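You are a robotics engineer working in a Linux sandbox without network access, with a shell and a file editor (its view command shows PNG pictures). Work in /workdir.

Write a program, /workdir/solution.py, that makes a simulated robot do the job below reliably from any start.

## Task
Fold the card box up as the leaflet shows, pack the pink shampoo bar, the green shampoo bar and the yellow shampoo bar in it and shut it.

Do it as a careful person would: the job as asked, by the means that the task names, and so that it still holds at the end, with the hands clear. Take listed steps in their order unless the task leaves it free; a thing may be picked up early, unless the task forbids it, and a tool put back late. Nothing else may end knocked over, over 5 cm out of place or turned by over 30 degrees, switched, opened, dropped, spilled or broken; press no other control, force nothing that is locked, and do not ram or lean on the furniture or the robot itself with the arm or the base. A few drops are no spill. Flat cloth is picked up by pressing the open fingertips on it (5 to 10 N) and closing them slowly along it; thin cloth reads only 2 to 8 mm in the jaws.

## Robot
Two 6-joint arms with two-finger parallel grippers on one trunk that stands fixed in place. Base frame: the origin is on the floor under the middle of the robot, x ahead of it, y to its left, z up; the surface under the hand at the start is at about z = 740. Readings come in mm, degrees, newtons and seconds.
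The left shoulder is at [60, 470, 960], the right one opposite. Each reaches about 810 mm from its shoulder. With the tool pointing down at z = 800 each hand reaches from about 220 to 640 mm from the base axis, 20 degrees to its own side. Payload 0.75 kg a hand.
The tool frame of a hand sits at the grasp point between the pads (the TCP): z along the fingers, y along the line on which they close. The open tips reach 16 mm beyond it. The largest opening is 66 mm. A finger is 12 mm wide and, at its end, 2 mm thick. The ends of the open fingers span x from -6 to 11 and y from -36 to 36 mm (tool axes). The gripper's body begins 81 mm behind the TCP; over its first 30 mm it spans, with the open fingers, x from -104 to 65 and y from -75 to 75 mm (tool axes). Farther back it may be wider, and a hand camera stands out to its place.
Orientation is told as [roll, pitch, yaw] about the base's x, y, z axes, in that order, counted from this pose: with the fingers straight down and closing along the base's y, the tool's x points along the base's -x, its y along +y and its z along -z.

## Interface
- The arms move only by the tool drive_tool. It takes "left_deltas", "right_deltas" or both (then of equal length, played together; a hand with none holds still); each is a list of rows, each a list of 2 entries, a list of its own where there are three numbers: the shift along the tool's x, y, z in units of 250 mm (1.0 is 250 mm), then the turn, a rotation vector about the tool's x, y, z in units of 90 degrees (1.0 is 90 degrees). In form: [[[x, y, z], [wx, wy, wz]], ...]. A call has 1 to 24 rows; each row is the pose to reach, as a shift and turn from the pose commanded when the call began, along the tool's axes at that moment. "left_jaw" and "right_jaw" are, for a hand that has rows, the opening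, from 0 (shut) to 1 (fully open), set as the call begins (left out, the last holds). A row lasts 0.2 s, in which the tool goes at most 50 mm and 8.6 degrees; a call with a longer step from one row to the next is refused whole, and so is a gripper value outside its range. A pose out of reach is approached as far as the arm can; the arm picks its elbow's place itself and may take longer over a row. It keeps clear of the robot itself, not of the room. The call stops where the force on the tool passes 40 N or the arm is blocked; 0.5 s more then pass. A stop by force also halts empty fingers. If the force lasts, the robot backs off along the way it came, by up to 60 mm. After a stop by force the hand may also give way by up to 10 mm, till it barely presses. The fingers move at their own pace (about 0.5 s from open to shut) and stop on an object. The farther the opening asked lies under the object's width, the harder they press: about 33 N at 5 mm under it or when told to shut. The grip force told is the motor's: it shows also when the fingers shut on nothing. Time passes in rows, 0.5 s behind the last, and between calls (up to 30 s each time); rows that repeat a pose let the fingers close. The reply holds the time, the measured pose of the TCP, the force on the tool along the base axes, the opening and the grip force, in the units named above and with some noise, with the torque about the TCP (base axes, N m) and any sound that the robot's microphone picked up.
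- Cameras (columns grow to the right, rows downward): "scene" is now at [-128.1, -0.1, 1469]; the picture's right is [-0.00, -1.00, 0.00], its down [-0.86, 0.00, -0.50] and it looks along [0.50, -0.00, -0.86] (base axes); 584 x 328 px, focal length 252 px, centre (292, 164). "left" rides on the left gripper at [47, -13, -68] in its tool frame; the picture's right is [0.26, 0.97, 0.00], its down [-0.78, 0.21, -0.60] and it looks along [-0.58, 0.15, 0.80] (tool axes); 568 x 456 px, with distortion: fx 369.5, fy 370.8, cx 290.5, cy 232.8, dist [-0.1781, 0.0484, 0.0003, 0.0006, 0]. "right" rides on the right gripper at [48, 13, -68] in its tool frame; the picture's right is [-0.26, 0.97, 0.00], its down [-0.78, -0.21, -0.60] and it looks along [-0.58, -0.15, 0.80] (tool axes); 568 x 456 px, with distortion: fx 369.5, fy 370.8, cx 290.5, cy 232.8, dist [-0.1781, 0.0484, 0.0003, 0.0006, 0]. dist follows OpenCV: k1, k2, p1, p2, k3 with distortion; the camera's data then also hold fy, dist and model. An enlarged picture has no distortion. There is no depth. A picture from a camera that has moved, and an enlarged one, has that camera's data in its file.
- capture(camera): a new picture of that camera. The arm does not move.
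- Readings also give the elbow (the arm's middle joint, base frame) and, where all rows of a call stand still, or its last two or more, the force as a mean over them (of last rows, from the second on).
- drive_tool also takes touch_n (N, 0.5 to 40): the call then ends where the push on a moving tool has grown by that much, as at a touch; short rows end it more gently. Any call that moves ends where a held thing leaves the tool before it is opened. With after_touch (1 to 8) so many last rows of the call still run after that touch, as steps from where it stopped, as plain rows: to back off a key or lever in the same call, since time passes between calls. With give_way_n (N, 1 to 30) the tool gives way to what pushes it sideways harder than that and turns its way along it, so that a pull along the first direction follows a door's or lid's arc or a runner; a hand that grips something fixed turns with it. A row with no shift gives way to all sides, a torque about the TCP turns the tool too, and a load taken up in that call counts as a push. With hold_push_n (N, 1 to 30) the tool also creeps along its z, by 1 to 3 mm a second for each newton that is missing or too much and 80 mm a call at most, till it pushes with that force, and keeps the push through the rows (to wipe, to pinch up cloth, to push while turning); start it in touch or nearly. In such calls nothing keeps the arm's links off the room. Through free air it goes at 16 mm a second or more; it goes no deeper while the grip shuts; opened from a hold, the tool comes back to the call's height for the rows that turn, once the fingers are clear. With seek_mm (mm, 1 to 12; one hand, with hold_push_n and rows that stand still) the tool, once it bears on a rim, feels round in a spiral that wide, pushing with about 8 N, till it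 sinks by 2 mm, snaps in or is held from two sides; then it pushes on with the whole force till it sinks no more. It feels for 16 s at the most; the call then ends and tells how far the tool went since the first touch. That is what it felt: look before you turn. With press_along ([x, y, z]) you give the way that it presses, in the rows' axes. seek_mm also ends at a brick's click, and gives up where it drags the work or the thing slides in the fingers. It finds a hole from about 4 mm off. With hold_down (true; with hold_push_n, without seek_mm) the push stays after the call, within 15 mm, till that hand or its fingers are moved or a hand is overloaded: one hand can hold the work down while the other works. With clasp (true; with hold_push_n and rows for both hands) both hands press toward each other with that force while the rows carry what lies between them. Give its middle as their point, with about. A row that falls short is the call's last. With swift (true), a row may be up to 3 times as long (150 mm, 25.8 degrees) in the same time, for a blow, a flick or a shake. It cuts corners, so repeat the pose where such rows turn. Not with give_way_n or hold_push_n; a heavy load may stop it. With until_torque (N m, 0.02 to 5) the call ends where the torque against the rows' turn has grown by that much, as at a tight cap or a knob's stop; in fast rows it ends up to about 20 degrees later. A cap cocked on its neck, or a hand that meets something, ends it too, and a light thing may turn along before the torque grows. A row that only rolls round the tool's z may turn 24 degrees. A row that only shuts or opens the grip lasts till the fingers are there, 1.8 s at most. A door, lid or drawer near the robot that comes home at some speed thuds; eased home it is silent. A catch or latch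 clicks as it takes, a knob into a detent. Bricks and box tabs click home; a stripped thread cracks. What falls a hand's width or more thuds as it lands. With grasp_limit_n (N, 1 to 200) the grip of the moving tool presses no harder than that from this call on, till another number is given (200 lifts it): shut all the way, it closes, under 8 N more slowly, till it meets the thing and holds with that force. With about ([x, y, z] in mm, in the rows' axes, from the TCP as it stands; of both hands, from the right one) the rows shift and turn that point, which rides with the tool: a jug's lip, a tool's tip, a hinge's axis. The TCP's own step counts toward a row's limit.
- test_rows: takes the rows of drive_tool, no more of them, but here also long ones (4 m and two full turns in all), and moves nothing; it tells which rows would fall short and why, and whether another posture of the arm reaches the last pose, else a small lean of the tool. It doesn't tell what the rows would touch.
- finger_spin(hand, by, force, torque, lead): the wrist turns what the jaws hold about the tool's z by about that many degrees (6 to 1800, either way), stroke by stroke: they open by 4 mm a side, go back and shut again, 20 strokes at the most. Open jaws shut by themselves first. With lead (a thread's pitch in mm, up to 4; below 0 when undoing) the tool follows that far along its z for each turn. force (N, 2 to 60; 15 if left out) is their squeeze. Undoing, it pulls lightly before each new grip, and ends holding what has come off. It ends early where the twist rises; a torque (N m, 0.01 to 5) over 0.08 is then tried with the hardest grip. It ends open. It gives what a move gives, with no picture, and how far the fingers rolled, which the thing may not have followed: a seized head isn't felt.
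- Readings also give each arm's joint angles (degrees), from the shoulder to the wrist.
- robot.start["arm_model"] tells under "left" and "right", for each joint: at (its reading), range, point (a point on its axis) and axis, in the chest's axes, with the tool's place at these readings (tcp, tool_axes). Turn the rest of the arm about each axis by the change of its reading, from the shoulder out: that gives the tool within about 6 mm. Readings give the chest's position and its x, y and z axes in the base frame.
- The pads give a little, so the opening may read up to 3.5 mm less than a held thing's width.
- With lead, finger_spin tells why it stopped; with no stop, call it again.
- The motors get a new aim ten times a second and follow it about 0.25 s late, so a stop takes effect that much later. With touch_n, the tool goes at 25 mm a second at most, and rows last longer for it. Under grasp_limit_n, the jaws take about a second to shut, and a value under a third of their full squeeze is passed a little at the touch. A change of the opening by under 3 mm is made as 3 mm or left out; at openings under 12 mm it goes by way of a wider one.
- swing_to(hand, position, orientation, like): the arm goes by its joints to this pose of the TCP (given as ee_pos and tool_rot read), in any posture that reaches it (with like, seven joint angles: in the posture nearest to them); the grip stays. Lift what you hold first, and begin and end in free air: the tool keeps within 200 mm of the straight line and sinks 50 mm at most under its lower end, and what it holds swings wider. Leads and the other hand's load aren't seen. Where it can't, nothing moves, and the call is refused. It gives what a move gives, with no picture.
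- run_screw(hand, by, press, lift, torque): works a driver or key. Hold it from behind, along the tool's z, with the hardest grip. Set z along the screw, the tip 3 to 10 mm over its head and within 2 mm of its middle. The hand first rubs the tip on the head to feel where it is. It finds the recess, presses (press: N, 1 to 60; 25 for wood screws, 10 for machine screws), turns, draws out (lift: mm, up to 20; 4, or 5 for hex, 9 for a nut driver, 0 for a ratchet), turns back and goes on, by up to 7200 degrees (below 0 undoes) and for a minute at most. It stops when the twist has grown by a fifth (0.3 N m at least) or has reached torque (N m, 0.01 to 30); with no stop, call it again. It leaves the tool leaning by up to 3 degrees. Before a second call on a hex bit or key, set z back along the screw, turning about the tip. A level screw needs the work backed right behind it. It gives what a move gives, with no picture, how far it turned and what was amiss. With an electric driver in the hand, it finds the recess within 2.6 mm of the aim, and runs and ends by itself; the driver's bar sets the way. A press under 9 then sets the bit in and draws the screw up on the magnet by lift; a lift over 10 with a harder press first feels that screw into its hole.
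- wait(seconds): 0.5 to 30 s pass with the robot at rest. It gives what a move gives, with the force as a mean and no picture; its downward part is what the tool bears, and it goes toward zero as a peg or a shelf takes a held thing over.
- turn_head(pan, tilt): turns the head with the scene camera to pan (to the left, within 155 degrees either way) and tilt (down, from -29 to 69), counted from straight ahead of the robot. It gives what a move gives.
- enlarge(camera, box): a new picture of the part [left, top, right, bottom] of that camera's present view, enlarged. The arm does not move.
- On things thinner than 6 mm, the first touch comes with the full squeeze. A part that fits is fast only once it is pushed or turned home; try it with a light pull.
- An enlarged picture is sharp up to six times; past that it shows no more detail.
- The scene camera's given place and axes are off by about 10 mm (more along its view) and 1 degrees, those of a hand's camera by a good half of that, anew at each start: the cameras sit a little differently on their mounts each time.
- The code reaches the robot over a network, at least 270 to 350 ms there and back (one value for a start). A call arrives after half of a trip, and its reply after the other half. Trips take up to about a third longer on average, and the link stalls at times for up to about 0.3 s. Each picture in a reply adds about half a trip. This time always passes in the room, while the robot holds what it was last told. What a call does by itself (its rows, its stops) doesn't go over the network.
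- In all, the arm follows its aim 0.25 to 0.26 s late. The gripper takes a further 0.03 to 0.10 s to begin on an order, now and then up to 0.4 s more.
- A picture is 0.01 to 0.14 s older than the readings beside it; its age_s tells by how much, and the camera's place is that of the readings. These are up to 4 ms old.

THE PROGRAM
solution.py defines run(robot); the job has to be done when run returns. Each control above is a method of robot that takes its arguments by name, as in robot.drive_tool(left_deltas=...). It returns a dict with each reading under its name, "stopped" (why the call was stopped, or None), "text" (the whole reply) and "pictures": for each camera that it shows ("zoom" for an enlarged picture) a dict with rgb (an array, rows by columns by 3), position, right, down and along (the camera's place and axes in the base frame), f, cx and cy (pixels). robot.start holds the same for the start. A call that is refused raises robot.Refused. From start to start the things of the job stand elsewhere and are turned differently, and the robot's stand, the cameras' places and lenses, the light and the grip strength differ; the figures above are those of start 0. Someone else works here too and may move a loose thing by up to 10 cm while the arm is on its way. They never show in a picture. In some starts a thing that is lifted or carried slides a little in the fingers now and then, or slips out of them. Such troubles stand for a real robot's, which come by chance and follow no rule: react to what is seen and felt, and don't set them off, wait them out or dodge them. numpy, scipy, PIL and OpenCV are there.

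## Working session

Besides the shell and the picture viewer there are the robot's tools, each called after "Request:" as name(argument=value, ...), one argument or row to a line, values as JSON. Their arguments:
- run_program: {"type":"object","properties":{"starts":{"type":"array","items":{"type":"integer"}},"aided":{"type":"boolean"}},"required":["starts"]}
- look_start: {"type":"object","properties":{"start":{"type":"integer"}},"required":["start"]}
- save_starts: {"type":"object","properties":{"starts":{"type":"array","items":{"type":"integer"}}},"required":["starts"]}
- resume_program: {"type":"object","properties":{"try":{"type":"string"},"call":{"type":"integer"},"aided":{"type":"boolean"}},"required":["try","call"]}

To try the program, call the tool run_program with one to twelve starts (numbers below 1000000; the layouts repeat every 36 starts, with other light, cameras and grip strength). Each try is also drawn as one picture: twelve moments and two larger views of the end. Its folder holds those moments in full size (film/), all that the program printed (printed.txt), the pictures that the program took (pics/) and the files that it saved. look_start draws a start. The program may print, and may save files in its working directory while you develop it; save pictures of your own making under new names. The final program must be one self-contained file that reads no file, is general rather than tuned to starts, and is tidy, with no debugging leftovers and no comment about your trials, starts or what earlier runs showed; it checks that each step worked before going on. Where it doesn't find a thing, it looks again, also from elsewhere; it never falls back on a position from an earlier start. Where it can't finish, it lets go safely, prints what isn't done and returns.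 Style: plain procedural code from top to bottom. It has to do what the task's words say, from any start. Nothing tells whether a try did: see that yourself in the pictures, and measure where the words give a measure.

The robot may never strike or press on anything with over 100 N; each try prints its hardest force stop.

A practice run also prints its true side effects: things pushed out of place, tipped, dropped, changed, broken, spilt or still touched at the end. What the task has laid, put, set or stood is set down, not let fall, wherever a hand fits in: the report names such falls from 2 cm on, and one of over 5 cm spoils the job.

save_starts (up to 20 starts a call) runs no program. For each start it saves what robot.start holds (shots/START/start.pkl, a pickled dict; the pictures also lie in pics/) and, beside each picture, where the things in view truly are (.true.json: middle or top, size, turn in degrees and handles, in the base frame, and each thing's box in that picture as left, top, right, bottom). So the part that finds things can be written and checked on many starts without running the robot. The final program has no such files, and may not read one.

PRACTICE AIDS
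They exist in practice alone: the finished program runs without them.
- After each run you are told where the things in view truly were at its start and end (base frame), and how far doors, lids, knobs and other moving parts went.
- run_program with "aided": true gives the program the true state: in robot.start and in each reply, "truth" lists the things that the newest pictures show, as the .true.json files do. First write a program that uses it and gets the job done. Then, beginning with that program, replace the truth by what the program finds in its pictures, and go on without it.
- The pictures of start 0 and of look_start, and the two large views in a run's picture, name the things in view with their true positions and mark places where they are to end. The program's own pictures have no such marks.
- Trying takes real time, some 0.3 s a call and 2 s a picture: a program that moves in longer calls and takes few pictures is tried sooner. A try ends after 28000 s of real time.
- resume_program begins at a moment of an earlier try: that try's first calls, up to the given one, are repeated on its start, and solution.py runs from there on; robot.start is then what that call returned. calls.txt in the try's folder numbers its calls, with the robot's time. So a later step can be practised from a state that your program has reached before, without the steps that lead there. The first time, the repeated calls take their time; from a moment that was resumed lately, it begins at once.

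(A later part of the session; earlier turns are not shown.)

Request:
run_program(
  starts=[252,253,254,255,256,257,258,259,260,261,262,263],
)

```text
start 252: the program ran to its end; ended at 1757 s after 777 calls; force stops 0; side effects: none; picture: runs/124_start252/film.png
truly, at the start (base frame, mm): card box middle [381.0, -84.0, 741.0], turned -178.0 degrees; shampoo bar middle [580.0, 182.0, 759.0], turned 71.0 degrees; card box inside top [381.0, -85.0, 743.0], turned -178.0 degrees; shampoo bar middle [499.0, 220.0, 759.0], turned 57.0 degrees; shampoo bar middle [417.0, 258.0, 759.0], turned 68.0 degrees; card box front wall middle [378.0, 11.0, 741.0], turned to -0.0 degrees (shut 90.0, open 0.0); card box right side middle [262.0, -88.0, 741.0], turned to 0.0 degrees (shut 90.0, open 0.0); card box wall top middle [377.0, 36.0, 741.0], turned to -0.0 degrees (shut 90.0, open 0.0); card box back wall middle [384.0, -178.0, 741.0], turned to -0.0 degrees (shut 90.0, open 0.0); card box right front ear middle [259.0, 9.0, 741.0], turned to -0.0 degrees (shut 90.0, open 0.0); card box inner wall middle [376.0, 62.0, 741.0], turned to 0.0 degrees (shut 90.0, open 0.0); card box right back ear middle [265.0, -181.0, 741.0], turned to 0.0 degrees (shut 90.0, open 0.0); card box left side middle [500.0, -80.0, 741.0], turned to 0.0 degrees (shut 90.0, open 0.0); card box left front ear middle [497.0, 17.0, 741.0], turned to -0.0 degrees (shut 90.0, open 0.0); card box left back ear middle [503.0, -173.0, 741.0], turned to 0.0 degrees (shut 90.0, open 0.0); card box lid middle [387.0, -267.0, 741.0], turned to 0.0 degrees (shut 90.0, open 0.0)
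truly, at the end (base frame, mm): card box middle [342.0, -53.0, 741.0], turned 180.0 degrees; shampoo bar middle [293.0, -52.0, 754.0], turned 90.0 degrees; card box inside top [342.0, -54.0, 743.0], turned 180.0 degrees; shampoo bar middle [343.0, -50.0, 754.0], turned -180.0 degrees; shampoo bar middle [397.0, -49.0, 754.0], turned 90.0 degrees; drying board middle [499.0, 220.0, 744.0], turned 65.0 degrees; card box back wall middle [342.0, -125.0, 764.0], turned to 87.4 degrees (shut 90.0, open 0.0); card box right back ear middle [271.0, -121.0, 764.0], turned to 89.4 degrees (shut 90.0, open 0.0); card box left back ear middle [414.0, -121.0, 764.0], turned to 89.4 degrees (shut 90.0, open 0.0)
truly, parts that move: card box front wall turns from 90 (shut) to 0 (open) degrees: -0 at the start, -1.6 to 90.7 on the way, 89.3 at the end; card box right side turns from 90 (shut) to 0 (open) degrees: 0 at the start, 0 to 151.8 on the way, 89.9 at the end; card box wall top turns from 90 (shut) to 0 (open) degrees: -0 at the start, -0.1 to 115.9 on the way, 90.6 at the end; card box back wall turns from 90 (shut) to 0 (open) degrees: -0 at the start, -0.6 to 90.6 on the way, 87.4 at the end; card box right front ear turns from 90 (shut) to 0 (open) degrees: -0 at the start, -41.8 to 155.8 on the way, 89.6 at the end; card box inner wall turns from 90 (shut) to 0 (open) degrees: 0 at the start, -1.4 to 110.7 on the way, 88.5 at the end; card box right back ear turns from 90 (shut) to 0 (open) degrees: 0 at the start, -42.3 to 160.6 on the way, 89.4 at the end; card box left side turns from 90 (shut) to 0 (open) degrees: 0 at the start, 0 to 148.7 on the way, 89.7 at the end
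Carrying the green bar: it has slipped.
The box is folded, packed and shut.

start 253: the program ran to its end; ended at 1571 s after 721 calls; force stops 0; side effects: none; picture: runs/124_start253/film.png
truly, at the start (base frame, mm): card box middle [337.0, -182.0, 741.0], turned 177.0 degrees; shampoo bar middle [459.0, 251.0, 759.0], turned 154.0 degrees; card box inside top [337.0, -184.0, 743.0], turned 177.0 degrees; shampoo bar middle [411.0, 175.0, 759.0], turned 140.0 degrees; shampoo bar middle [363.0, 99.0, 759.0], turned 151.0 degrees; card box left side middle [456.0, -187.0, 741.0], turned to 0.0 degrees (shut 90.0, open 0.0); card box back wall middle [333.0, -276.0, 741.0], turned to -0.0 degrees (shut 90.0, open 0.0); card box front wall middle [342.0, -88.0, 741.0], turned to -0.0 degrees (shut 90.0, open 0.0); card box left back ear middle [452.0, -281.0, 741.0], turned to 0.0 degrees (shut 90.0, open 0.0); card box left front ear middle [461.0, -91.0, 741.0], turned to -0.0 degrees (shut 90.0, open 0.0); card box wall top middle [343.0, -62.0, 741.0], turned to -0.0 degrees (shut 90.0, open 0.0); card box inner wall middle [344.0, -37.0, 741.0], turned to 0.0 degrees (shut 90.0, open 0.0); card box right side middle [218.0, -177.0, 741.0], turned to 0.0 degrees (shut 90.0, open 0.0); box leaflet middle [629.0, -239.0, 873.0], turned -97.0 degrees; card box right front ear middle [223.0, -80.0, 741.0], turned to -0.0 degrees (shut 90.0, open 0.0); card box lid middle [329.0, -365.0, 741.0], turned to 0.0 degrees (shut 90.0, open 0.0)
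truly, at the end (base frame, mm): card box middle [332.0, -52.0, 741.0], turned -179.0 degrees; shampoo bar middle [279.0, -50.0, 754.0], turned -180.0 degrees; card box inside top [332.0, -54.0, 743.0], turned -179.0 degrees; shampoo bar middle [330.0, -50.0, 754.0], turned -179.0 degrees; shampoo bar middle [386.0, -48.0, 754.0], turned -179.0 degrees; drying board middle [411.0, 175.0, 744.0], turned 148.0 degrees; card box back wall middle [332.0, -125.0, 764.0], turned to 87.4 degrees (shut 90.0, open 0.0); box leaflet middle [629.0, -239.0, 873.0], turned -97.0 degrees; card box right back ear middle [261.0, -122.0, 764.0], turned to 89.5 degrees (shut 90.0, open 0.0); card box left back ear middle [404.0, -120.0, 764.0], turned to 89.4 degrees (shut 90.0, open 0.0)
truly, parts that move: card box left side turns from 90 (shut) to 0 (open) degrees: 0 at the start, 0 to 149.4 on the way, 89.2 at the end; card box back wall turns from 90 (shut) to 0 (open) degrees: -0 at the start, -0.7 to 90.6 on the way, 87.4 at the end; card box front wall turns from 90 (shut) to 0 (open) degrees: -0 at the start, -4.2 to 90.6 on the way, 89.4 at the end; card box left back ear turns from 90 (shut) to 0 (open) degrees: 0 at the start, -33.4 to 161.3 on the way, 89.4 at the end; card box left front ear turns from 90 (shut) to 0 (open) degrees: -0 at the start, -32.8 to 156.1 on the way, 89.6 at the end; card box wall top turns from 90 (shut) to 0 (open) degrees: -0 at the start, -0 to 118.7 on the way, 91.8 at the end; card box inner wall turns from 90 (shut) to 0 (open) degrees: 0 at the start, -1.3 to 109.6 on the way, 87.3 at the end; card box right side turns from 90 (shut) to 0 (open) degrees: 0 at the start, 0 to 153.2 on the way, 89.8 at the end
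The box is folded, packed and shut.

start 254: the program ran to its end; ended at 1615 s after 705 calls; force stops 0; side effects: none; picture: runs/124_start254/film.png
truly, at the start (base frame, mm): card box middle [352.0, -143.0, 741.0], turned -175.0 degrees; shampoo bar middle [470.0, 111.0, 759.0], turned 32.0 degrees; card box inside top [353.0, -144.0, 743.0], turned -175.0 degrees; shampoo bar middle [431.0, 192.0, 759.0], turned 18.0 degrees; shampoo bar middle [391.0, 273.0, 759.0], turned 29.0 degrees; drying board middle [431.0, 192.0, 744.0], turned 26.0 degrees; card box inner wall middle [339.0, 2.0, 741.0], turned to 0.0 degrees (shut 90.0, open 0.0); card box front wall middle [344.0, -49.0, 741.0], turned to -0.0 degrees (shut 90.0, open 0.0); card box right side middle [234.0, -154.0, 741.0], turned to 0.0 degrees (shut 90.0, open 0.0); card box wall top middle [341.0, -23.0, 741.0], turned to -0.0 degrees (shut 90.0, open 0.0); card box back wall middle [361.0, -236.0, 741.0], turned to -0.0 degrees (shut 90.0, open 0.0); card box right front ear middle [225.0, -57.0, 741.0], turned to -0.0 degrees (shut 90.0, open 0.0); card box left side middle [471.0, -131.0, 741.0], turned to 0.0 degrees (shut 90.0, open 0.0); card box right back ear middle [243.0, -247.0, 741.0], turned to 0.0 degrees (shut 90.0, open 0.0); card box left front ear middle [462.0, -35.0, 741.0], turned to -0.0 degrees (shut 90.0, open 0.0); card box left back ear middle [480.0, -225.0, 741.0], turned to 0.0 degrees (shut 90.0, open 0.0)
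truly, at the end (base frame, mm): card box middle [331.0, -49.0, 741.0], turned -179.0 degrees; shampoo bar middle [281.0, -45.0, 754.0], turned 91.0 degrees; card box inside top [331.0, -51.0, 743.0], turned -179.0 degrees; shampoo bar middle [336.0, -45.0, 754.0], turned 91.0 degrees; shampoo bar middle [386.0, -44.0, 754.0], turned 91.0 degrees; drying board middle [431.0, 192.0, 744.0], turned 26.0 degrees; card box back wall middle [332.0, -122.0, 764.0], turned to 87.3 degrees (shut 90.0, open 0.0); card box right back ear middle [261.0, -118.0, 764.0], turned to 90.0 degrees (shut 90.0, open 0.0)
truly, parts that move: card box inner wall turns from 90 (shut) to 0 (open) degrees: 0 at the start, -1.7 to 105.6 on the way, 84.9 at the end; card box front wall turns from 90 (shut) to 0 (open) degrees: -0 at the start, -2.6 to 90.7 on the way, 89.4 at the end; card box right side turns from 90 (shut) to 0 (open) degrees: 0 at the start, 0 to 151.1 on the way, 90 at the end; card box wall top turns from 90 (shut) to 0 (open) degrees: -0 at the start, -0.1 to 119.5 on the way, 94.2 at the end; card box back wall turns from 90 (shut) to 0 (open) degrees: -0 at the start, -0.6 to 90.6 on the way, 87.3 at the end; card box right front ear turns from 90 (shut) to 0 (open) degrees: -0 at the start, -40.2 to 155.8 on the way, 89.6 at the end; card box left side turns from 90 (shut) to 0 (open) degrees: 0 at the start, 0 to 147.9 on the way, 89.2 at the end; card box right back ear turns from 90 (shut) to 0 (open) degrees: 0 at the start, -40.7 to 161.3 on the way, 90 at the end
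The box is folded, packed and shut.

start 255: the program ran to its end; ended at 1671 s after 750 calls; force stops 0; side effects: none; picture: runs/124_start255/film.png
truly, at the start (base frame, mm): card box middle [372.0, -110.0, 741.0], turned 154.0 degrees; shampoo bar middle [390.0, 241.0, 759.0], turned -105.0 degrees; card box inside top [371.0, -111.0, 743.0], turned 154.0 degrees; shampoo bar middle [474.0, 209.0, 759.0], turned -119.0 degrees; shampoo bar middle [558.0, 176.0, 759.0], turned -108.0 degrees; card box right side middle [265.0, -58.0, 741.0], turned to 0.0 degrees (shut 90.0, open 0.0); card box back wall middle [331.0, -195.0, 741.0], turned to -0.0 degrees (shut 90.0, open 0.0); card box front wall middle [413.0, -25.0, 741.0], turned to -0.0 degrees (shut 90.0, open 0.0); drying board middle [474.0, 209.0, 744.0], turned -111.0 degrees; card box right back ear middle [224.0, -143.0, 741.0], turned to 0.0 degrees (shut 90.0, open 0.0); card box wall top middle [424.0, -2.0, 741.0], turned to -0.0 degrees (shut 90.0, open 0.0); card box right front ear middle [307.0, 29.0, 741.0], turned to -0.0 degrees (shut 90.0, open 0.0); card box inner wall middle [435.0, 21.0, 741.0], turned to 0.0 degrees (shut 90.0, open 0.0); card box left side middle [480.0, -161.0, 741.0], turned to 0.0 degrees (shut 90.0, open 0.0); card box left back ear middle [439.0, -246.0, 741.0], turned to 0.0 degrees (shut 90.0, open 0.0); card box lid middle [293.0, -275.0, 741.0], turned to -0.0 degrees (shut 90.0, open 0.0)
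truly, at the end (base frame, mm): card box middle [333.0, -57.0, 741.0], turned -179.0 degrees; shampoo bar middle [279.0, -56.0, 754.0], turned -89.0 degrees; card box inside top [333.0, -59.0, 743.0], turned -179.0 degrees; shampoo bar middle [331.0, -53.0, 754.0], turned -89.0 degrees; shampoo bar middle [388.0, -53.0, 754.0], turned -89.0 degrees; drying board middle [474.0, 209.0, 744.0], turned -111.0 degrees; card box back wall middle [334.0, -129.0, 764.0], turned to 87.4 degrees (shut 90.0, open 0.0); card box right back ear middle [263.0, -126.0, 764.0], turned to 90.0 degrees (shut 90.0, open 0.0); card box left back ear middle [405.0, -124.0, 764.0], turned to 90.0 degrees (shut 90.0, open 0.0)
truly, parts that move: card box right side turns from 90 (shut) to 0 (open) degrees: 0 at the start, 0 to 149.2 on the way, 89.8 at the end; card box back wall turns from 90 (shut) to 0 (open) degrees: -0 at the start, -0.7 to 90.6 on the way, 87.4 at the end; card box front wall turns from 90 (shut) to 0 (open) degrees: -0 at the start, -3.1 to 90.9 on the way, 89.4 at the end; card box right back ear turns from 90 (shut) to 0 (open) degrees: 0 at the start, -32.4 to 162.3 on the way, 90 at the end; card box wall top turns from 90 (shut) to 0 (open) degrees: -0 at the start, -0.2 to 119.1 on the way, 93.5 at the end; card box right front ear turns from 90 (shut) to 0 (open) degrees: -0 at the start, -31.8 to 155.1 on the way, 89.6 at the end; card box inner wall turns from 90 (shut) to 0 (open) degrees: 0 at the start, -1.3 to 108.2 on the way, 85.5 at the end; card box left side turns from 90 (shut) to 0 (open) degrees: 0 at the start, 0 to 147.6 on the way, 89.2 at the end
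The box is folded, packed and shut.

start 256: the program ran to its end; ended at 1665 s after 738 calls; force stops 0; side effects: none; picture: runs/124_start256/film.png
truly, at the start (base frame, mm): card box middle [409.0, -84.0, 741.0], turned -158.0 degrees; shampoo bar middle [429.0, 245.0, 759.0], turned -92.0 degrees; card box inside top [410.0, -86.0, 743.0], turned -158.0 degrees; shampoo bar middle [518.0, 232.0, 759.0], turned -106.0 degrees; shampoo bar middle [607.0, 220.0, 759.0], turned -95.0 degrees; card box right side middle [299.0, -128.0, 741.0], turned to 0.0 degrees (shut 90.0, open 0.0); card box right front ear middle [263.0, -38.0, 741.0], turned to -0.0 degrees (shut 90.0, open 0.0); card box front wall middle [374.0, 4.0, 741.0], turned to -0.0 degrees (shut 90.0, open 0.0); card box wall top middle [365.0, 28.0, 741.0], turned to -0.0 degrees (shut 90.0, open 0.0); card box right back ear middle [334.0, -215.0, 741.0], turned to 0.0 degrees (shut 90.0, open 0.0); card box back wall middle [444.0, -172.0, 741.0], turned to -0.0 degrees (shut 90.0, open 0.0); card box inner wall middle [355.0, 51.0, 741.0], turned to 0.0 degrees (shut 90.0, open 0.0); drying board middle [518.0, 232.0, 744.0], turned -98.0 degrees; card box left side middle [520.0, -40.0, 741.0], turned to 0.0 degrees (shut 90.0, open 0.0); card box left front ear middle [484.0, 50.0, 741.0], turned to -0.0 degrees (shut 90.0, open 0.0); card box right lid wing middle [377.0, -297.0, 741.0], turned to 0.0 degrees (shut 90.0, open 0.0)
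truly, at the end (base frame, mm): card box middle [319.0, -56.0, 741.0], turned -179.0 degrees; shampoo bar middle [266.0, -53.0, 754.0], turned -88.0 degrees; card box inside top [319.0, -58.0, 743.0], turned -179.0 degrees; shampoo bar middle [318.0, -52.0, 754.0], turned -89.0 degrees; shampoo bar middle [370.0, -53.0, 754.0], turned -88.0 degrees; drying board middle [518.0, 232.0, 744.0], turned -98.0 degrees; card box back wall middle [321.0, -128.0, 764.0], turned to 87.3 degrees (shut 90.0, open 0.0); card box right back ear middle [250.0, -126.0, 764.0], turned to 89.5 degrees (shut 90.0, open 0.0); card box left back ear middle [392.0, -123.0, 764.0], turned to 89.4 degrees (shut 90.0, open 0.0)
truly, parts that move: card box right side turns from 90 (shut) to 0 (open) degrees: 0 at the start, 0 to 152.3 on the way, 90 at the end; card box right front ear turns from 90 (shut) to 0 (open) degrees: -0 at the start, -44 to 155.4 on the way, 89.6 at the end; card box front wall turns from 90 (shut) to 0 (open) degrees: -0 at the start, -2.8 to 90.8 on the way, 89.4 at the end; card box wall top turns from 90 (shut) to 0 (open) degrees: -0 at the start, -0.2 to 119.1 on the way, 93.7 at the end; card box right back ear turns from 90 (shut) to 0 (open) degrees: 0 at the start, -44.6 to 161.9 on the way, 89.5 at the end; card box back wall turns from 90 (shut) to 0 (open) degrees: -0 at the start, -0.6 to 90.8 on the way, 87.3 at the end; card box inner wall turns from 90 (shut) to 0 (open) degrees: 0 at the start, -1.3 to 108.9 on the way, 86.3 at the end; card box left side turns from 90 (shut) to 0 (open) degrees: 0 at the start, 0 to 146.8 on the way, 89.2 at the end
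The box is folded, packed and shut.

start 257: the program ran to its end; ended at 1552 s after 701 calls; force stops 0; side effects: none; picture: runs/124_start257/film.png
truly, at the start (base frame, mm): card box middle [345.0, -258.0, 741.0], turned -147.0 degrees; shampoo bar middle [344.0, 89.0, 759.0], turned -62.0 degrees; card box inside top [346.0, -260.0, 743.0], turned -147.0 degrees; shampoo bar middle [428.0, 122.0, 759.0], turned -76.0 degrees; shampoo bar middle [511.0, 155.0, 759.0], turned -65.0 degrees; card box back wall middle [396.0, -337.0, 741.0], turned to -0.0 degrees (shut 90.0, open 0.0); card box left side middle [445.0, -194.0, 741.0], turned to 0.0 degrees (shut 90.0, open 0.0); card box left back ear middle [496.0, -272.0, 741.0], turned to 0.0 degrees (shut 90.0, open 0.0); card box lid middle [444.0, -412.0, 741.0], turned to 0.0 degrees (shut 90.0, open 0.0); card box front wall middle [294.0, -179.0, 741.0], turned to -0.0 degrees (shut 90.0, open 0.0); card box left lid wing middle [537.0, -356.0, 741.0], turned to 0.0 degrees (shut 90.0, open 0.0); card box left front ear middle [392.0, -112.0, 741.0], turned to -0.0 degrees (shut 90.0, open 0.0); card box right side middle [245.0, -323.0, 741.0], turned to 0.0 degrees (shut 90.0, open 0.0); card box right back ear middle [296.0, -401.0, 741.0], turned to 0.0 degrees (shut 90.0, open 0.0); card box wall top middle [280.0, -157.0, 741.0], turned to -0.0 degrees (shut 90.0, open 0.0); card box inner wall middle [266.0, -136.0, 741.0], turned to 0.0 degrees (shut 90.0, open 0.0)
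truly, at the end (base frame, mm): card box middle [338.0, -67.0, 741.0], turned -180.0 degrees; shampoo bar middle [284.0, -62.0, 754.0], turned 0.0 degrees; card box inside top [338.0, -68.0, 743.0], turned -180.0 degrees; shampoo bar middle [340.0, -63.0, 754.0], turned 0.0 degrees; shampoo bar middle [390.0, -64.0, 754.0], turned -90.0 degrees; card box back wall middle [338.0, -139.0, 764.0], turned to 87.5 degrees (shut 90.0, open 0.0); card box right back ear middle [267.0, -135.0, 764.0], turned to 89.9 degrees (shut 90.0, open 0.0); card box left back ear middle [409.0, -135.0, 764.0], turned to 90.2 degrees (shut 90.0, open 0.0)
truly, parts that move: card box back wall turns from 90 (shut) to 0 (open) degrees: -0 at the start, -0.6 to 90.9 on the way, 87.5 at the end; card box left side turns from 90 (shut) to 0 (open) degrees: 0 at the start, 0 to 147.1 on the way, 89.2 at the end; card box left back ear turns from 90 (shut) to 0 (open) degrees: 0 at the start, -25.4 to 161.5 on the way, 90.2 at the end; card box lid turns from 90 (shut) to 0 (open) degrees: 0 at the start, -0.2 to 95.2 on the way, 95.2 at the end; card box front wall turns from 90 (shut) to 0 (open) degrees: -0 at the start, -3.2 to 90.7 on the way, 89.4 at the end; card box left lid wing turns from 90 (shut) to 0 (open) degrees: 0 at the start, 0 to 160.7 on the way, 93.8 at the end; card box left front ear turns from 90 (shut) to 0 (open) degrees: -0 at the start, -25 to 155.8 on the way, 89.6 at the end; card box right side turns from 90 (shut) to 0 (open) degrees: 0 at the start, 0 to 155.4 on the way, 90 at the end
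The box is folded, packed and shut.

start 258: the program ran to its end; ended at 1614 s after 727 calls; force stops 0; side effects: none; picture: runs/124_start258/film.png
truly, at the start (base frame, mm): card box middle [305.0, -66.0, 741.0], turned 146.0 degrees; shampoo bar middle [352.0, 307.0, 759.0], turned -98.0 degrees; card box inside top [304.0, -68.0, 743.0], turned 146.0 degrees; shampoo bar middle [440.0, 285.0, 759.0], turned -112.0 degrees; shampoo bar middle [527.0, 264.0, 759.0], turned -101.0 degrees; drying board middle [440.0, 285.0, 744.0], turned -104.0 degrees; card box front wall middle [357.0, 12.0, 741.0], turned to -0.0 degrees (shut 90.0, open 0.0); card box right side middle [206.0, 0.0, 741.0], turned to 0.0 degrees (shut 90.0, open 0.0); card box wall top middle [371.0, 34.0, 741.0], turned to -0.0 degrees (shut 90.0, open 0.0); card box back wall middle [252.0, -145.0, 741.0], turned to -0.0 degrees (shut 90.0, open 0.0); card box right front ear middle [259.0, 80.0, 741.0], turned to -0.0 degrees (shut 90.0, open 0.0); card box inner wall middle [386.0, 55.0, 741.0], turned to -0.0 degrees (shut 90.0, open 0.0); card box left side middle [404.0, -132.0, 741.0], turned to 0.0 degrees (shut 90.0, open 0.0); card box left front ear middle [457.0, -52.0, 741.0], turned to -0.0 degrees (shut 90.0, open 0.0); card box left back ear middle [352.0, -210.0, 741.0], turned to 0.0 degrees (shut 90.0, open 0.0); card box lid middle [203.0, -219.0, 741.0], turned to -0.0 degrees (shut 90.0, open 0.0)
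truly, at the end (base frame, mm): card box middle [327.0, -48.0, 741.0], turned -180.0 degrees; shampoo bar middle [275.0, -42.0, 754.0], turned -90.0 degrees; card box inside top [327.0, -50.0, 743.0], turned -180.0 degrees; shampoo bar middle [328.0, -43.0, 754.0], turned -89.0 degrees; shampoo bar middle [378.0, -45.0, 754.0], turned -90.0 degrees; drying board middle [440.0, 285.0, 744.0], turned -104.0 degrees; card box back wall middle [327.0, -121.0, 764.0], turned to 87.5 degrees (shut 90.0, open 0.0); card box right back ear middle [256.0, -116.0, 764.0], turned to 90.8 degrees (shut 90.0, open 0.0)
truly, parts that move: card box front wall turns from 90 (shut) to 0 (open) degrees: -0 at the start, -3 to 90.7 on the way, 89.3 at the end; card box right side turns from 90 (shut) to 0 (open) degrees: 0 at the start, 0 to 146.9 on the way, 89.7 at the end; card box wall top turns from 90 (shut) to 0 (open) degrees: -0 at the start, -0.2 to 118.4 on the way, 88.3 at the end; card box back wall turns from 90 (shut) to 0 (open) degrees: -0 at the start, -0.6 to 90.6 on the way, 87.5 at the end; card box right front ear turns from 90 (shut) to 0 (open) degrees: -0 at the start, -25.3 to 156.1 on the way, 89.6 at the end; card box inner wall turns from 90 (shut) to 0 (open) degrees: -0 at the start, -1.4 to 107.2 on the way, 90.8 at the end; card box left side turns from 90 (shut) to 0 (open) degrees: 0 at the start, 0 to 146.8 on the way, 89.7 at the end; card box left front ear turns from 90 (shut) to 0 (open) degrees: -0 at the start, -24.5 to 155.6 on the way, 89.6 at the end
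The box is folded, packed and shut.

start 259: the program ran to its end; ended at 1742 s after 777 calls; force stops 0; side effects: none; picture: runs/124_start259/film.png
truly, at the start (base frame, mm): card box middle [339.0, -207.0, 741.0], turned 160.0 degrees; shampoo bar middle [560.0, 63.0, 759.0], turned 5.0 degrees; card box inside top [338.0, -208.0, 743.0], turned 160.0 degrees; shampoo bar middle [561.0, 153.0, 759.0], turned -9.0 degrees; shampoo bar middle [562.0, 243.0, 759.0], turned 2.0 degrees; card box front wall middle [371.0, -118.0, 741.0], turned to -0.0 degrees (shut 90.0, open 0.0); card box left side middle [451.0, -248.0, 741.0], turned to 0.0 degrees (shut 90.0, open 0.0); card box wall top middle [380.0, -94.0, 741.0], turned to -0.0 degrees (shut 90.0, open 0.0); card box back wall middle [306.0, -295.0, 741.0], turned to -0.0 degrees (shut 90.0, open 0.0); card box left front ear middle [484.0, -157.0, 741.0], turned to -0.0 degrees (shut 90.0, open 0.0); card box inner wall middle [389.0, -70.0, 741.0], turned to -0.0 degrees (shut 90.0, open 0.0); card box right side middle [227.0, -165.0, 741.0], turned to 0.0 degrees (shut 90.0, open 0.0); card box left back ear middle [418.0, -336.0, 741.0], turned to 0.0 degrees (shut 90.0, open 0.0); card box right front ear middle [261.0, -75.0, 741.0], turned to -0.0 degrees (shut 90.0, open 0.0); card box lid middle [275.0, -379.0, 741.0], turned to -0.0 degrees (shut 90.0, open 0.0); card box left lid wing middle [377.0, -419.0, 741.0], turned to 0.0 degrees (shut 90.0, open 0.0)
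truly, at the end (base frame, mm): card box middle [329.0, -57.0, 741.0], turned -180.0 degrees; shampoo bar middle [380.0, -59.0, 754.0], turned 1.0 degrees; card box inside top [329.0, -59.0, 743.0], turned -180.0 degrees; shampoo bar middle [330.0, -56.0, 754.0], turned 1.0 degrees; shampoo bar middle [279.0, -57.0, 754.0], turned -90.0 degrees; card box back wall middle [329.0, -130.0, 764.0], turned to 87.4 degrees (shut 90.0, open 0.0); card box right back ear middle [258.0, -126.0, 764.0], turned to 90.5 degrees (shut 90.0, open 0.0); card box left back ear middle [400.0, -125.0, 764.0], turned to 90.5 degrees (shut 90.0, open 0.0)
truly, parts that move: card box front wall turns from 90 (shut) to 0 (open) degrees: -0 at the start, -2.7 to 90.7 on the way, 89.3 at the end; card box left side turns from 90 (shut) to 0 (open) degrees: 0 at the start, 0 to 149.1 on the way, 89.8 at the end; card box wall top turns from 90 (shut) to 0 (open) degrees: -0 at the start, -0.2 to 118.4 on the way, 89.1 at the end; card box back wall turns from 90 (shut) to 0 (open) degrees: -0 at the start, -0.6 to 90.9 on the way, 87.4 at the end; card box left front ear turns from 90 (shut) to 0 (open) degrees: -0 at the start, -30.2 to 156.4 on the way, 89.6 at the end; card box inner wall turns from 90 (shut) to 0 (open) degrees: -0 at the start, -1.4 to 108.1 on the way, 90 at the end; card box right side turns from 90 (shut) to 0 (open) degrees: 0 at the start, 0 to 149.9 on the way, 89.8 at the end; card box left back ear turns from 90 (shut) to 0 (open) degrees: 0 at the start, -30.7 to 161 on the way, 90.5 at the end
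The box is folded, packed and shut.

start 260: the program ran to its end; ended at 1580 s after 712 calls; force stops 0; side effects: none; picture: runs/124_start260/film.png
truly, at the start (base frame, mm): card box middle [400.0, 9.0, 741.0], turned 172.0 degrees; shampoo bar middle [300.0, 353.0, 759.0], turned -102.0 degrees; card box inside top [400.0, 7.0, 743.0], turned 172.0 degrees; shampoo bar middle [386.0, 325.0, 759.0], turned -116.0 degrees; shampoo bar middle [471.0, 297.0, 759.0], turned -105.0 degrees; card box right side middle [282.0, 26.0, 741.0], turned to 0.0 degrees (shut 90.0, open 0.0); card box right back ear middle [269.0, -66.0, 741.0], turned to 0.0 degrees (shut 90.0, open 0.0); card box right front ear middle [297.0, 122.0, 741.0], turned to -0.0 degrees (shut 90.0, open 0.0); card box back wall middle [387.0, -84.0, 741.0], turned to -0.0 degrees (shut 90.0, open 0.0); drying board middle [386.0, 325.0, 744.0], turned -108.0 degrees; card box front wall middle [414.0, 102.0, 741.0], turned to -0.0 degrees (shut 90.0, open 0.0); card box right lid wing middle [265.0, -159.0, 741.0], turned to 0.0 degrees (shut 90.0, open 0.0); card box wall top middle [418.0, 128.0, 741.0], turned to -0.0 degrees (shut 90.0, open 0.0); card box lid middle [374.0, -172.0, 741.0], turned to 0.0 degrees (shut 90.0, open 0.0); card box inner wall middle [422.0, 153.0, 741.0], turned to 0.0 degrees (shut 90.0, open 0.0); card box left side middle [518.0, -8.0, 741.0], turned to 0.0 degrees (shut 90.0, open 0.0)
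truly, at the end (base frame, mm): card box middle [335.0, -55.0, 741.0], turned -179.0 degrees; shampoo bar middle [282.0, -51.0, 754.0], turned -89.0 degrees; card box inside top [335.0, -56.0, 743.0], turned -179.0 degrees; shampoo bar middle [332.0, -49.0, 754.0], turned -89.0 degrees; shampoo bar middle [387.0, -49.0, 754.0], turned -89.0 degrees; drying board middle [386.0, 325.0, 744.0], turned -108.0 degrees; card box back wall middle [336.0, -127.0, 764.0], turned to 87.3 degrees (shut 90.0, open 0.0); card box right back ear middle [265.0, -124.0, 764.0], turned to 89.4 degrees (shut 90.0, open 0.0)
truly, parts that move: card box right side turns from 90 (shut) to 0 (open) degrees: 0 at the start, 0 to 152.2 on the way, 89.8 at the end; card box right back ear turns from 90 (shut) to 0 (open) degrees: 0 at the start, -44.6 to 161.6 on the way, 89.4 at the end; card box right front ear turns from 90 (shut) to 0 (open) degrees: -0 at the start, -44.1 to 155.9 on the way, 89.6 at the end; card box back wall turns from 90 (shut) to 0 (open) degrees: -0 at the start, -0.6 to 90.6 on the way, 87.3 at the end; card box front wall turns from 90 (shut) to 0 (open) degrees: -0 at the start, -4.4 to 90.6 on the way, 89.4 at the end; card box right lid wing turns from 90 (shut) to 0 (open) degrees: 0 at the start, 0 to 161.3 on the way, 94.9 at the end; card box wall top turns from 90 (shut) to 0 (open) degrees: -0 at the start, -0.1 to 119.5 on the way, 91.7 at the end; card box lid turns from 90 (shut) to 0 (open) degrees: 0 at the start, -0.2 to 95.3 on the way, 93.8 at the end
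The box is folded, packed and shut.

start 261: the program ran to its end; ended at 1536 s after 723 calls; force stops 0; side effects: none; picture: runs/124_start261/film.png
truly, at the start (base frame, mm): card box middle [318.0, -173.0, 741.0], turned 176.0 degrees; shampoo bar middle [404.0, 105.0, 759.0], turned -5.0 degrees; card box inside top [318.0, -175.0, 743.0], turned 176.0 degrees; shampoo bar middle [420.0, 193.0, 759.0], turned -19.0 degrees; shampoo bar middle [437.0, 282.0, 759.0], turned -8.0 degrees; card box left side middle [437.0, -182.0, 741.0], turned to 0.0 degrees (shut 90.0, open 0.0); card box left back ear middle [430.0, -275.0, 741.0], turned to 0.0 degrees (shut 90.0, open 0.0); card box back wall middle [311.0, -267.0, 741.0], turned to -0.0 degrees (shut 90.0, open 0.0); card box front wall middle [325.0, -79.0, 741.0], turned to -0.0 degrees (shut 90.0, open 0.0); card box left front ear middle [443.0, -85.0, 741.0], turned to -0.0 degrees (shut 90.0, open 0.0); card box wall top middle [326.0, -53.0, 741.0], turned to -0.0 degrees (shut 90.0, open 0.0); card box inner wall middle [328.0, -28.0, 741.0], turned to 0.0 degrees (shut 90.0, open 0.0); card box left lid wing middle [414.0, -366.0, 741.0], turned to 0.0 degrees (shut 90.0, open 0.0); card box lid middle [305.0, -356.0, 741.0], turned to -0.0 degrees (shut 90.0, open 0.0); drying board middle [420.0, 193.0, 744.0], turned -11.0 degrees; card box lid flap middle [299.0, -440.0, 741.0], turned to 0.0 degrees (shut 90.0, open 0.0)
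truly, at the end (base frame, mm): card box middle [335.0, -55.0, 741.0], turned -180.0 degrees; shampoo bar middle [283.0, -53.0, 754.0], turned 0.0 degrees; card box inside top [335.0, -56.0, 743.0], turned -180.0 degrees; shampoo bar middle [336.0, -51.0, 754.0], turned 0.0 degrees; shampoo bar middle [386.0, -52.0, 754.0], turned 0.0 degrees; drying board middle [420.0, 193.0, 744.0], turned -11.0 degrees; card box back wall middle [335.0, -127.0, 764.0], turned to 87.4 degrees (shut 90.0, open 0.0); card box right back ear middle [264.0, -123.0, 764.0], turned to 89.4 degrees (shut 90.0, open 0.0); card box left back ear middle [406.0, -123.0, 764.0], turned to 89.4 degrees (shut 90.0, open 0.0)
truly, parts that move: card box left side turns from 90 (shut) to 0 (open) degrees: 0 at the start, 0 to 147.1 on the way, 89.7 at the end; card box left back ear turns from 90 (shut) to 0 (open) degrees: 0 at the start, -26 to 160.9 on the way, 89.4 at the end; card box back wall turns from 90 (shut) to 0 (open) degrees: -0 at the start, -0.6 to 91.2 on the way, 87.4 at the end; card box front wall turns from 90 (shut) to 0 (open) degrees: -0 at the start, -2.9 to 90.7 on the way, 89.3 at the end; card box left front ear turns from 90 (shut) to 0 (open) degrees: -0 at the start, -25.6 to 155.6 on the way, 89.6 at the end; card box wall top turns from 90 (shut) to 0 (open) degrees: -0 at the start, -0.2 to 119 on the way, 90.4 at the end; card box inner wall turns from 90 (shut) to 0 (open) degrees: 0 at the start, -1.4 to 108.9 on the way, 88.7 at the end; card box left lid wing turns from 90 (shut) to 0 (open) degrees: 0 at the start, 0 to 164.7 on the way, 96.3 at the end
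The box is folded, packed and shut.

start 262: the program ran to its end; ended at 1625 s after 740 calls; force stops 0; side effects: none; picture: runs/124_start262/film.png
truly, at the start (base frame, mm): card box middle [337.0, -142.0, 741.0], turned -168.0 degrees; shampoo bar middle [442.0, 337.0, 759.0], turned -148.0 degrees; card box inside top [337.0, -143.0, 743.0], turned -168.0 degrees; shampoo bar middle [482.0, 256.0, 759.0], turned -162.0 degrees; shampoo bar middle [522.0, 175.0, 759.0], turned -151.0 degrees; drying board middle [482.0, 256.0, 744.0], turned -154.0 degrees; card box front wall middle [318.0, -49.0, 741.0], turned to -0.0 degrees (shut 90.0, open 0.0); card box wall top middle [313.0, -24.0, 741.0], turned to -0.0 degrees (shut 90.0, open 0.0); card box inner wall middle [308.0, 1.0, 741.0], turned to 0.0 degrees (shut 90.0, open 0.0); card box right front ear middle [201.0, -71.0, 741.0], turned to -0.0 degrees (shut 90.0, open 0.0); card box right side middle [220.0, -166.0, 741.0], turned to 0.0 degrees (shut 90.0, open 0.0); card box left front ear middle [434.0, -23.0, 741.0], turned to -0.0 degrees (shut 90.0, open 0.0); card box left side middle [454.0, -118.0, 741.0], turned to 0.0 degrees (shut 90.0, open 0.0); card box back wall middle [356.0, -234.0, 741.0], turned to -0.0 degrees (shut 90.0, open 0.0); card box right back ear middle [239.0, -258.0, 741.0], turned to 0.0 degrees (shut 90.0, open 0.0); card box left back ear middle [472.0, -209.0, 741.0], turned to 0.0 degrees (shut 90.0, open 0.0)
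truly, at the end (base frame, mm): card box middle [330.0, -55.0, 741.0], turned -179.0 degrees; shampoo bar middle [279.0, -54.0, 754.0], turned -90.0 degrees; card box inside top [330.0, -57.0, 743.0], turned -179.0 degrees; shampoo bar middle [332.0, -52.0, 754.0], turned -89.0 degrees; shampoo bar middle [387.0, -51.0, 754.0], turned -89.0 degrees; drying board middle [482.0, 256.0, 744.0], turned -154.0 degrees; card box back wall middle [331.0, -128.0, 764.0], turned to 87.3 degrees (shut 90.0, open 0.0); card box right back ear middle [260.0, -125.0, 764.0], turned to 89.5 degrees (shut 90.0, open 0.0); card box left back ear middle [402.0, -123.0, 764.0], turned to 89.7 degrees (shut 90.0, open 0.0)
truly, parts that move: card box front wall turns from 90 (shut) to 0 (open) degrees: -0 at the start, -0.5 to 90.7 on the way, 89.4 at the end; card box wall top turns from 90 (shut) to 0 (open) degrees: -0 at the start, -0.1 to 117.1 on the way, 91.1 at the end; card box inner wall turns from 90 (shut) to 0 (open) degrees: 0 at the start, -1.9 to 109.6 on the way, 88 at the end; card box right front ear turns from 90 (shut) to 0 (open) degrees: -0 at the start, -40.2 to 155.8 on the way, 89.6 at the end; card box right side turns from 90 (shut) to 0 (open) degrees: 0 at the start, 0 to 151.2 on the way, 89.8 at the end; card box left front ear turns from 90 (shut) to 0 (open) degrees: -0 at the start, -27.5 to 155.9 on the way, 89.6 at the end; card box left side turns from 90 (shut) to 0 (open) degrees: 0 at the start, 0 to 148.1 on the way, 89.7 at the end; card box back wall turns from 90 (shut) to 0 (open) degrees: -0 at the start, -0.7 to 90.8 on the way, 87.3 at the end
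The box is folded, packed and shut.

start 263: the program ran to its end; ended at 1619 s after 748 calls; force stops 0; side effects: none; picture: runs/124_start263/film.png
truly, at the start (base frame, mm): card box middle [411.0, -40.0, 741.0], turned -161.0 degrees; shampoo bar middle [530.0, 286.0, 759.0], turned 121.0 degrees; card box inside top [412.0, -41.0, 743.0], turned -161.0 degrees; shampoo bar middle [448.0, 248.0, 759.0], turned 107.0 degrees; shampoo bar middle [366.0, 210.0, 759.0], turned 118.0 degrees; card box right side middle [299.0, -78.0, 741.0], turned to 0.0 degrees (shut 90.0, open 0.0); card box right back ear middle [329.0, -167.0, 741.0], turned to 0.0 degrees (shut 90.0, open 0.0); card box right front ear middle [267.0, 13.0, 741.0], turned to -0.0 degrees (shut 90.0, open 0.0); card box back wall middle [442.0, -129.0, 741.0], turned to -0.0 degrees (shut 90.0, open 0.0); card box front wall middle [380.0, 49.0, 741.0], turned to -0.0 degrees (shut 90.0, open 0.0); card box wall top middle [372.0, 74.0, 741.0], turned to -0.0 degrees (shut 90.0, open 0.0); drying board middle [448.0, 248.0, 744.0], turned 115.0 degrees; card box inner wall middle [364.0, 98.0, 741.0], turned to 0.0 degrees (shut 90.0, open 0.0); card box right lid wing middle [369.0, -251.0, 741.0], turned to 0.0 degrees (shut 90.0, open 0.0); card box left side middle [524.0, -1.0, 741.0], turned to 0.0 degrees (shut 90.0, open 0.0); card box lid middle [471.0, -213.0, 741.0], turned to 0.0 degrees (shut 90.0, open 0.0)
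truly, at the end (base frame, mm): card box middle [336.0, -53.0, 741.0], turned -179.0 degrees; shampoo bar middle [386.0, -54.0, 754.0], turned 90.0 degrees; card box inside top [336.0, -55.0, 743.0], turned -179.0 degrees; shampoo bar middle [336.0, -52.0, 754.0], turned -180.0 degrees; shampoo bar middle [286.0, -52.0, 754.0], turned 179.0 degrees; drying board middle [448.0, 248.0, 744.0], turned 115.0 degrees; card box back wall middle [338.0, -125.0, 764.0], turned to 87.4 degrees (shut 90.0, open 0.0); card box right back ear middle [267.0, -122.0, 764.0], turned to 90.6 degrees (shut 90.0, open 0.0)
truly, parts that move: card box right side turns from 90 (shut) to 0 (open) degrees: 0 at the start, 0 to 149.3 on the way, 89.7 at the end; card box right back ear turns from 90 (shut) to 0 (open) degrees: 0 at the start, -32.8 to 161.4 on the way, 90.6 at the end; card box right front ear turns from 90 (shut) to 0 (open) degrees: -0 at the start, -32.1 to 156.1 on the way, 89.6 at the end; card box back wall turns from 90 (shut) to 0 (open) degrees: -0 at the start, -0.6 to 90.8 on the way, 87.4 at the end; card box front wall turns from 90 (shut) to 0 (open) degrees: -0 at the start, -2.4 to 90.7 on the way, 89.3 at the end; card box wall top turns from 90 (shut) to 0 (open) degrees: -0 at the start, -0.2 to 118.2 on the way, 90.8 at the end; card box inner wall turns from 90 (shut) to 0 (open) degrees: 0 at the start, -1.8 to 108.6 on the way, 88.3 at the end; card box right lid wing turns from 90 (shut) to 0 (open) degrees: 0 at the start, 0 to 162 on the way, 95 at the end
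The box is folded, packed and shut.
```

```bash
cd /workdir; export OMP_NUM_THREADS=1 OPENBLAS_NUM_THREADS=1; cat ends.py; python3 ends.py 124
```

```text
"ends.py RUN: contact sheet of the last head close-up of each try -> m.png"
import sys,glob,os
from PIL import Image,ImageDraw
D=sorted(glob.glob(f'runs/{sys.argv[1]}_*'),key=lambda d:int(d.split('start')[1]))
S=Image.new('RGB',(4*400,((len(D)+3)//4)*300))
for k,d in enumerate(D):
    f=sorted(glob.glob(d+'/pics/*zoom*.png'),key=lambda f:int(os.path.basename(f).split('_')[0]))[-1]
    im=Image.open(f).convert('RGB'); w,h=im.size; im=im.crop(((w-h*4//3)//2,0,(w+h*4//3)//2,h)).resize((400,300),Image.LANCZOS)
    ImageDraw.Draw(im).text((4,4),d[5:],fill='yellow'); S.paste(im,(k%4*400,k//4*300))
S.save('m.png')
```

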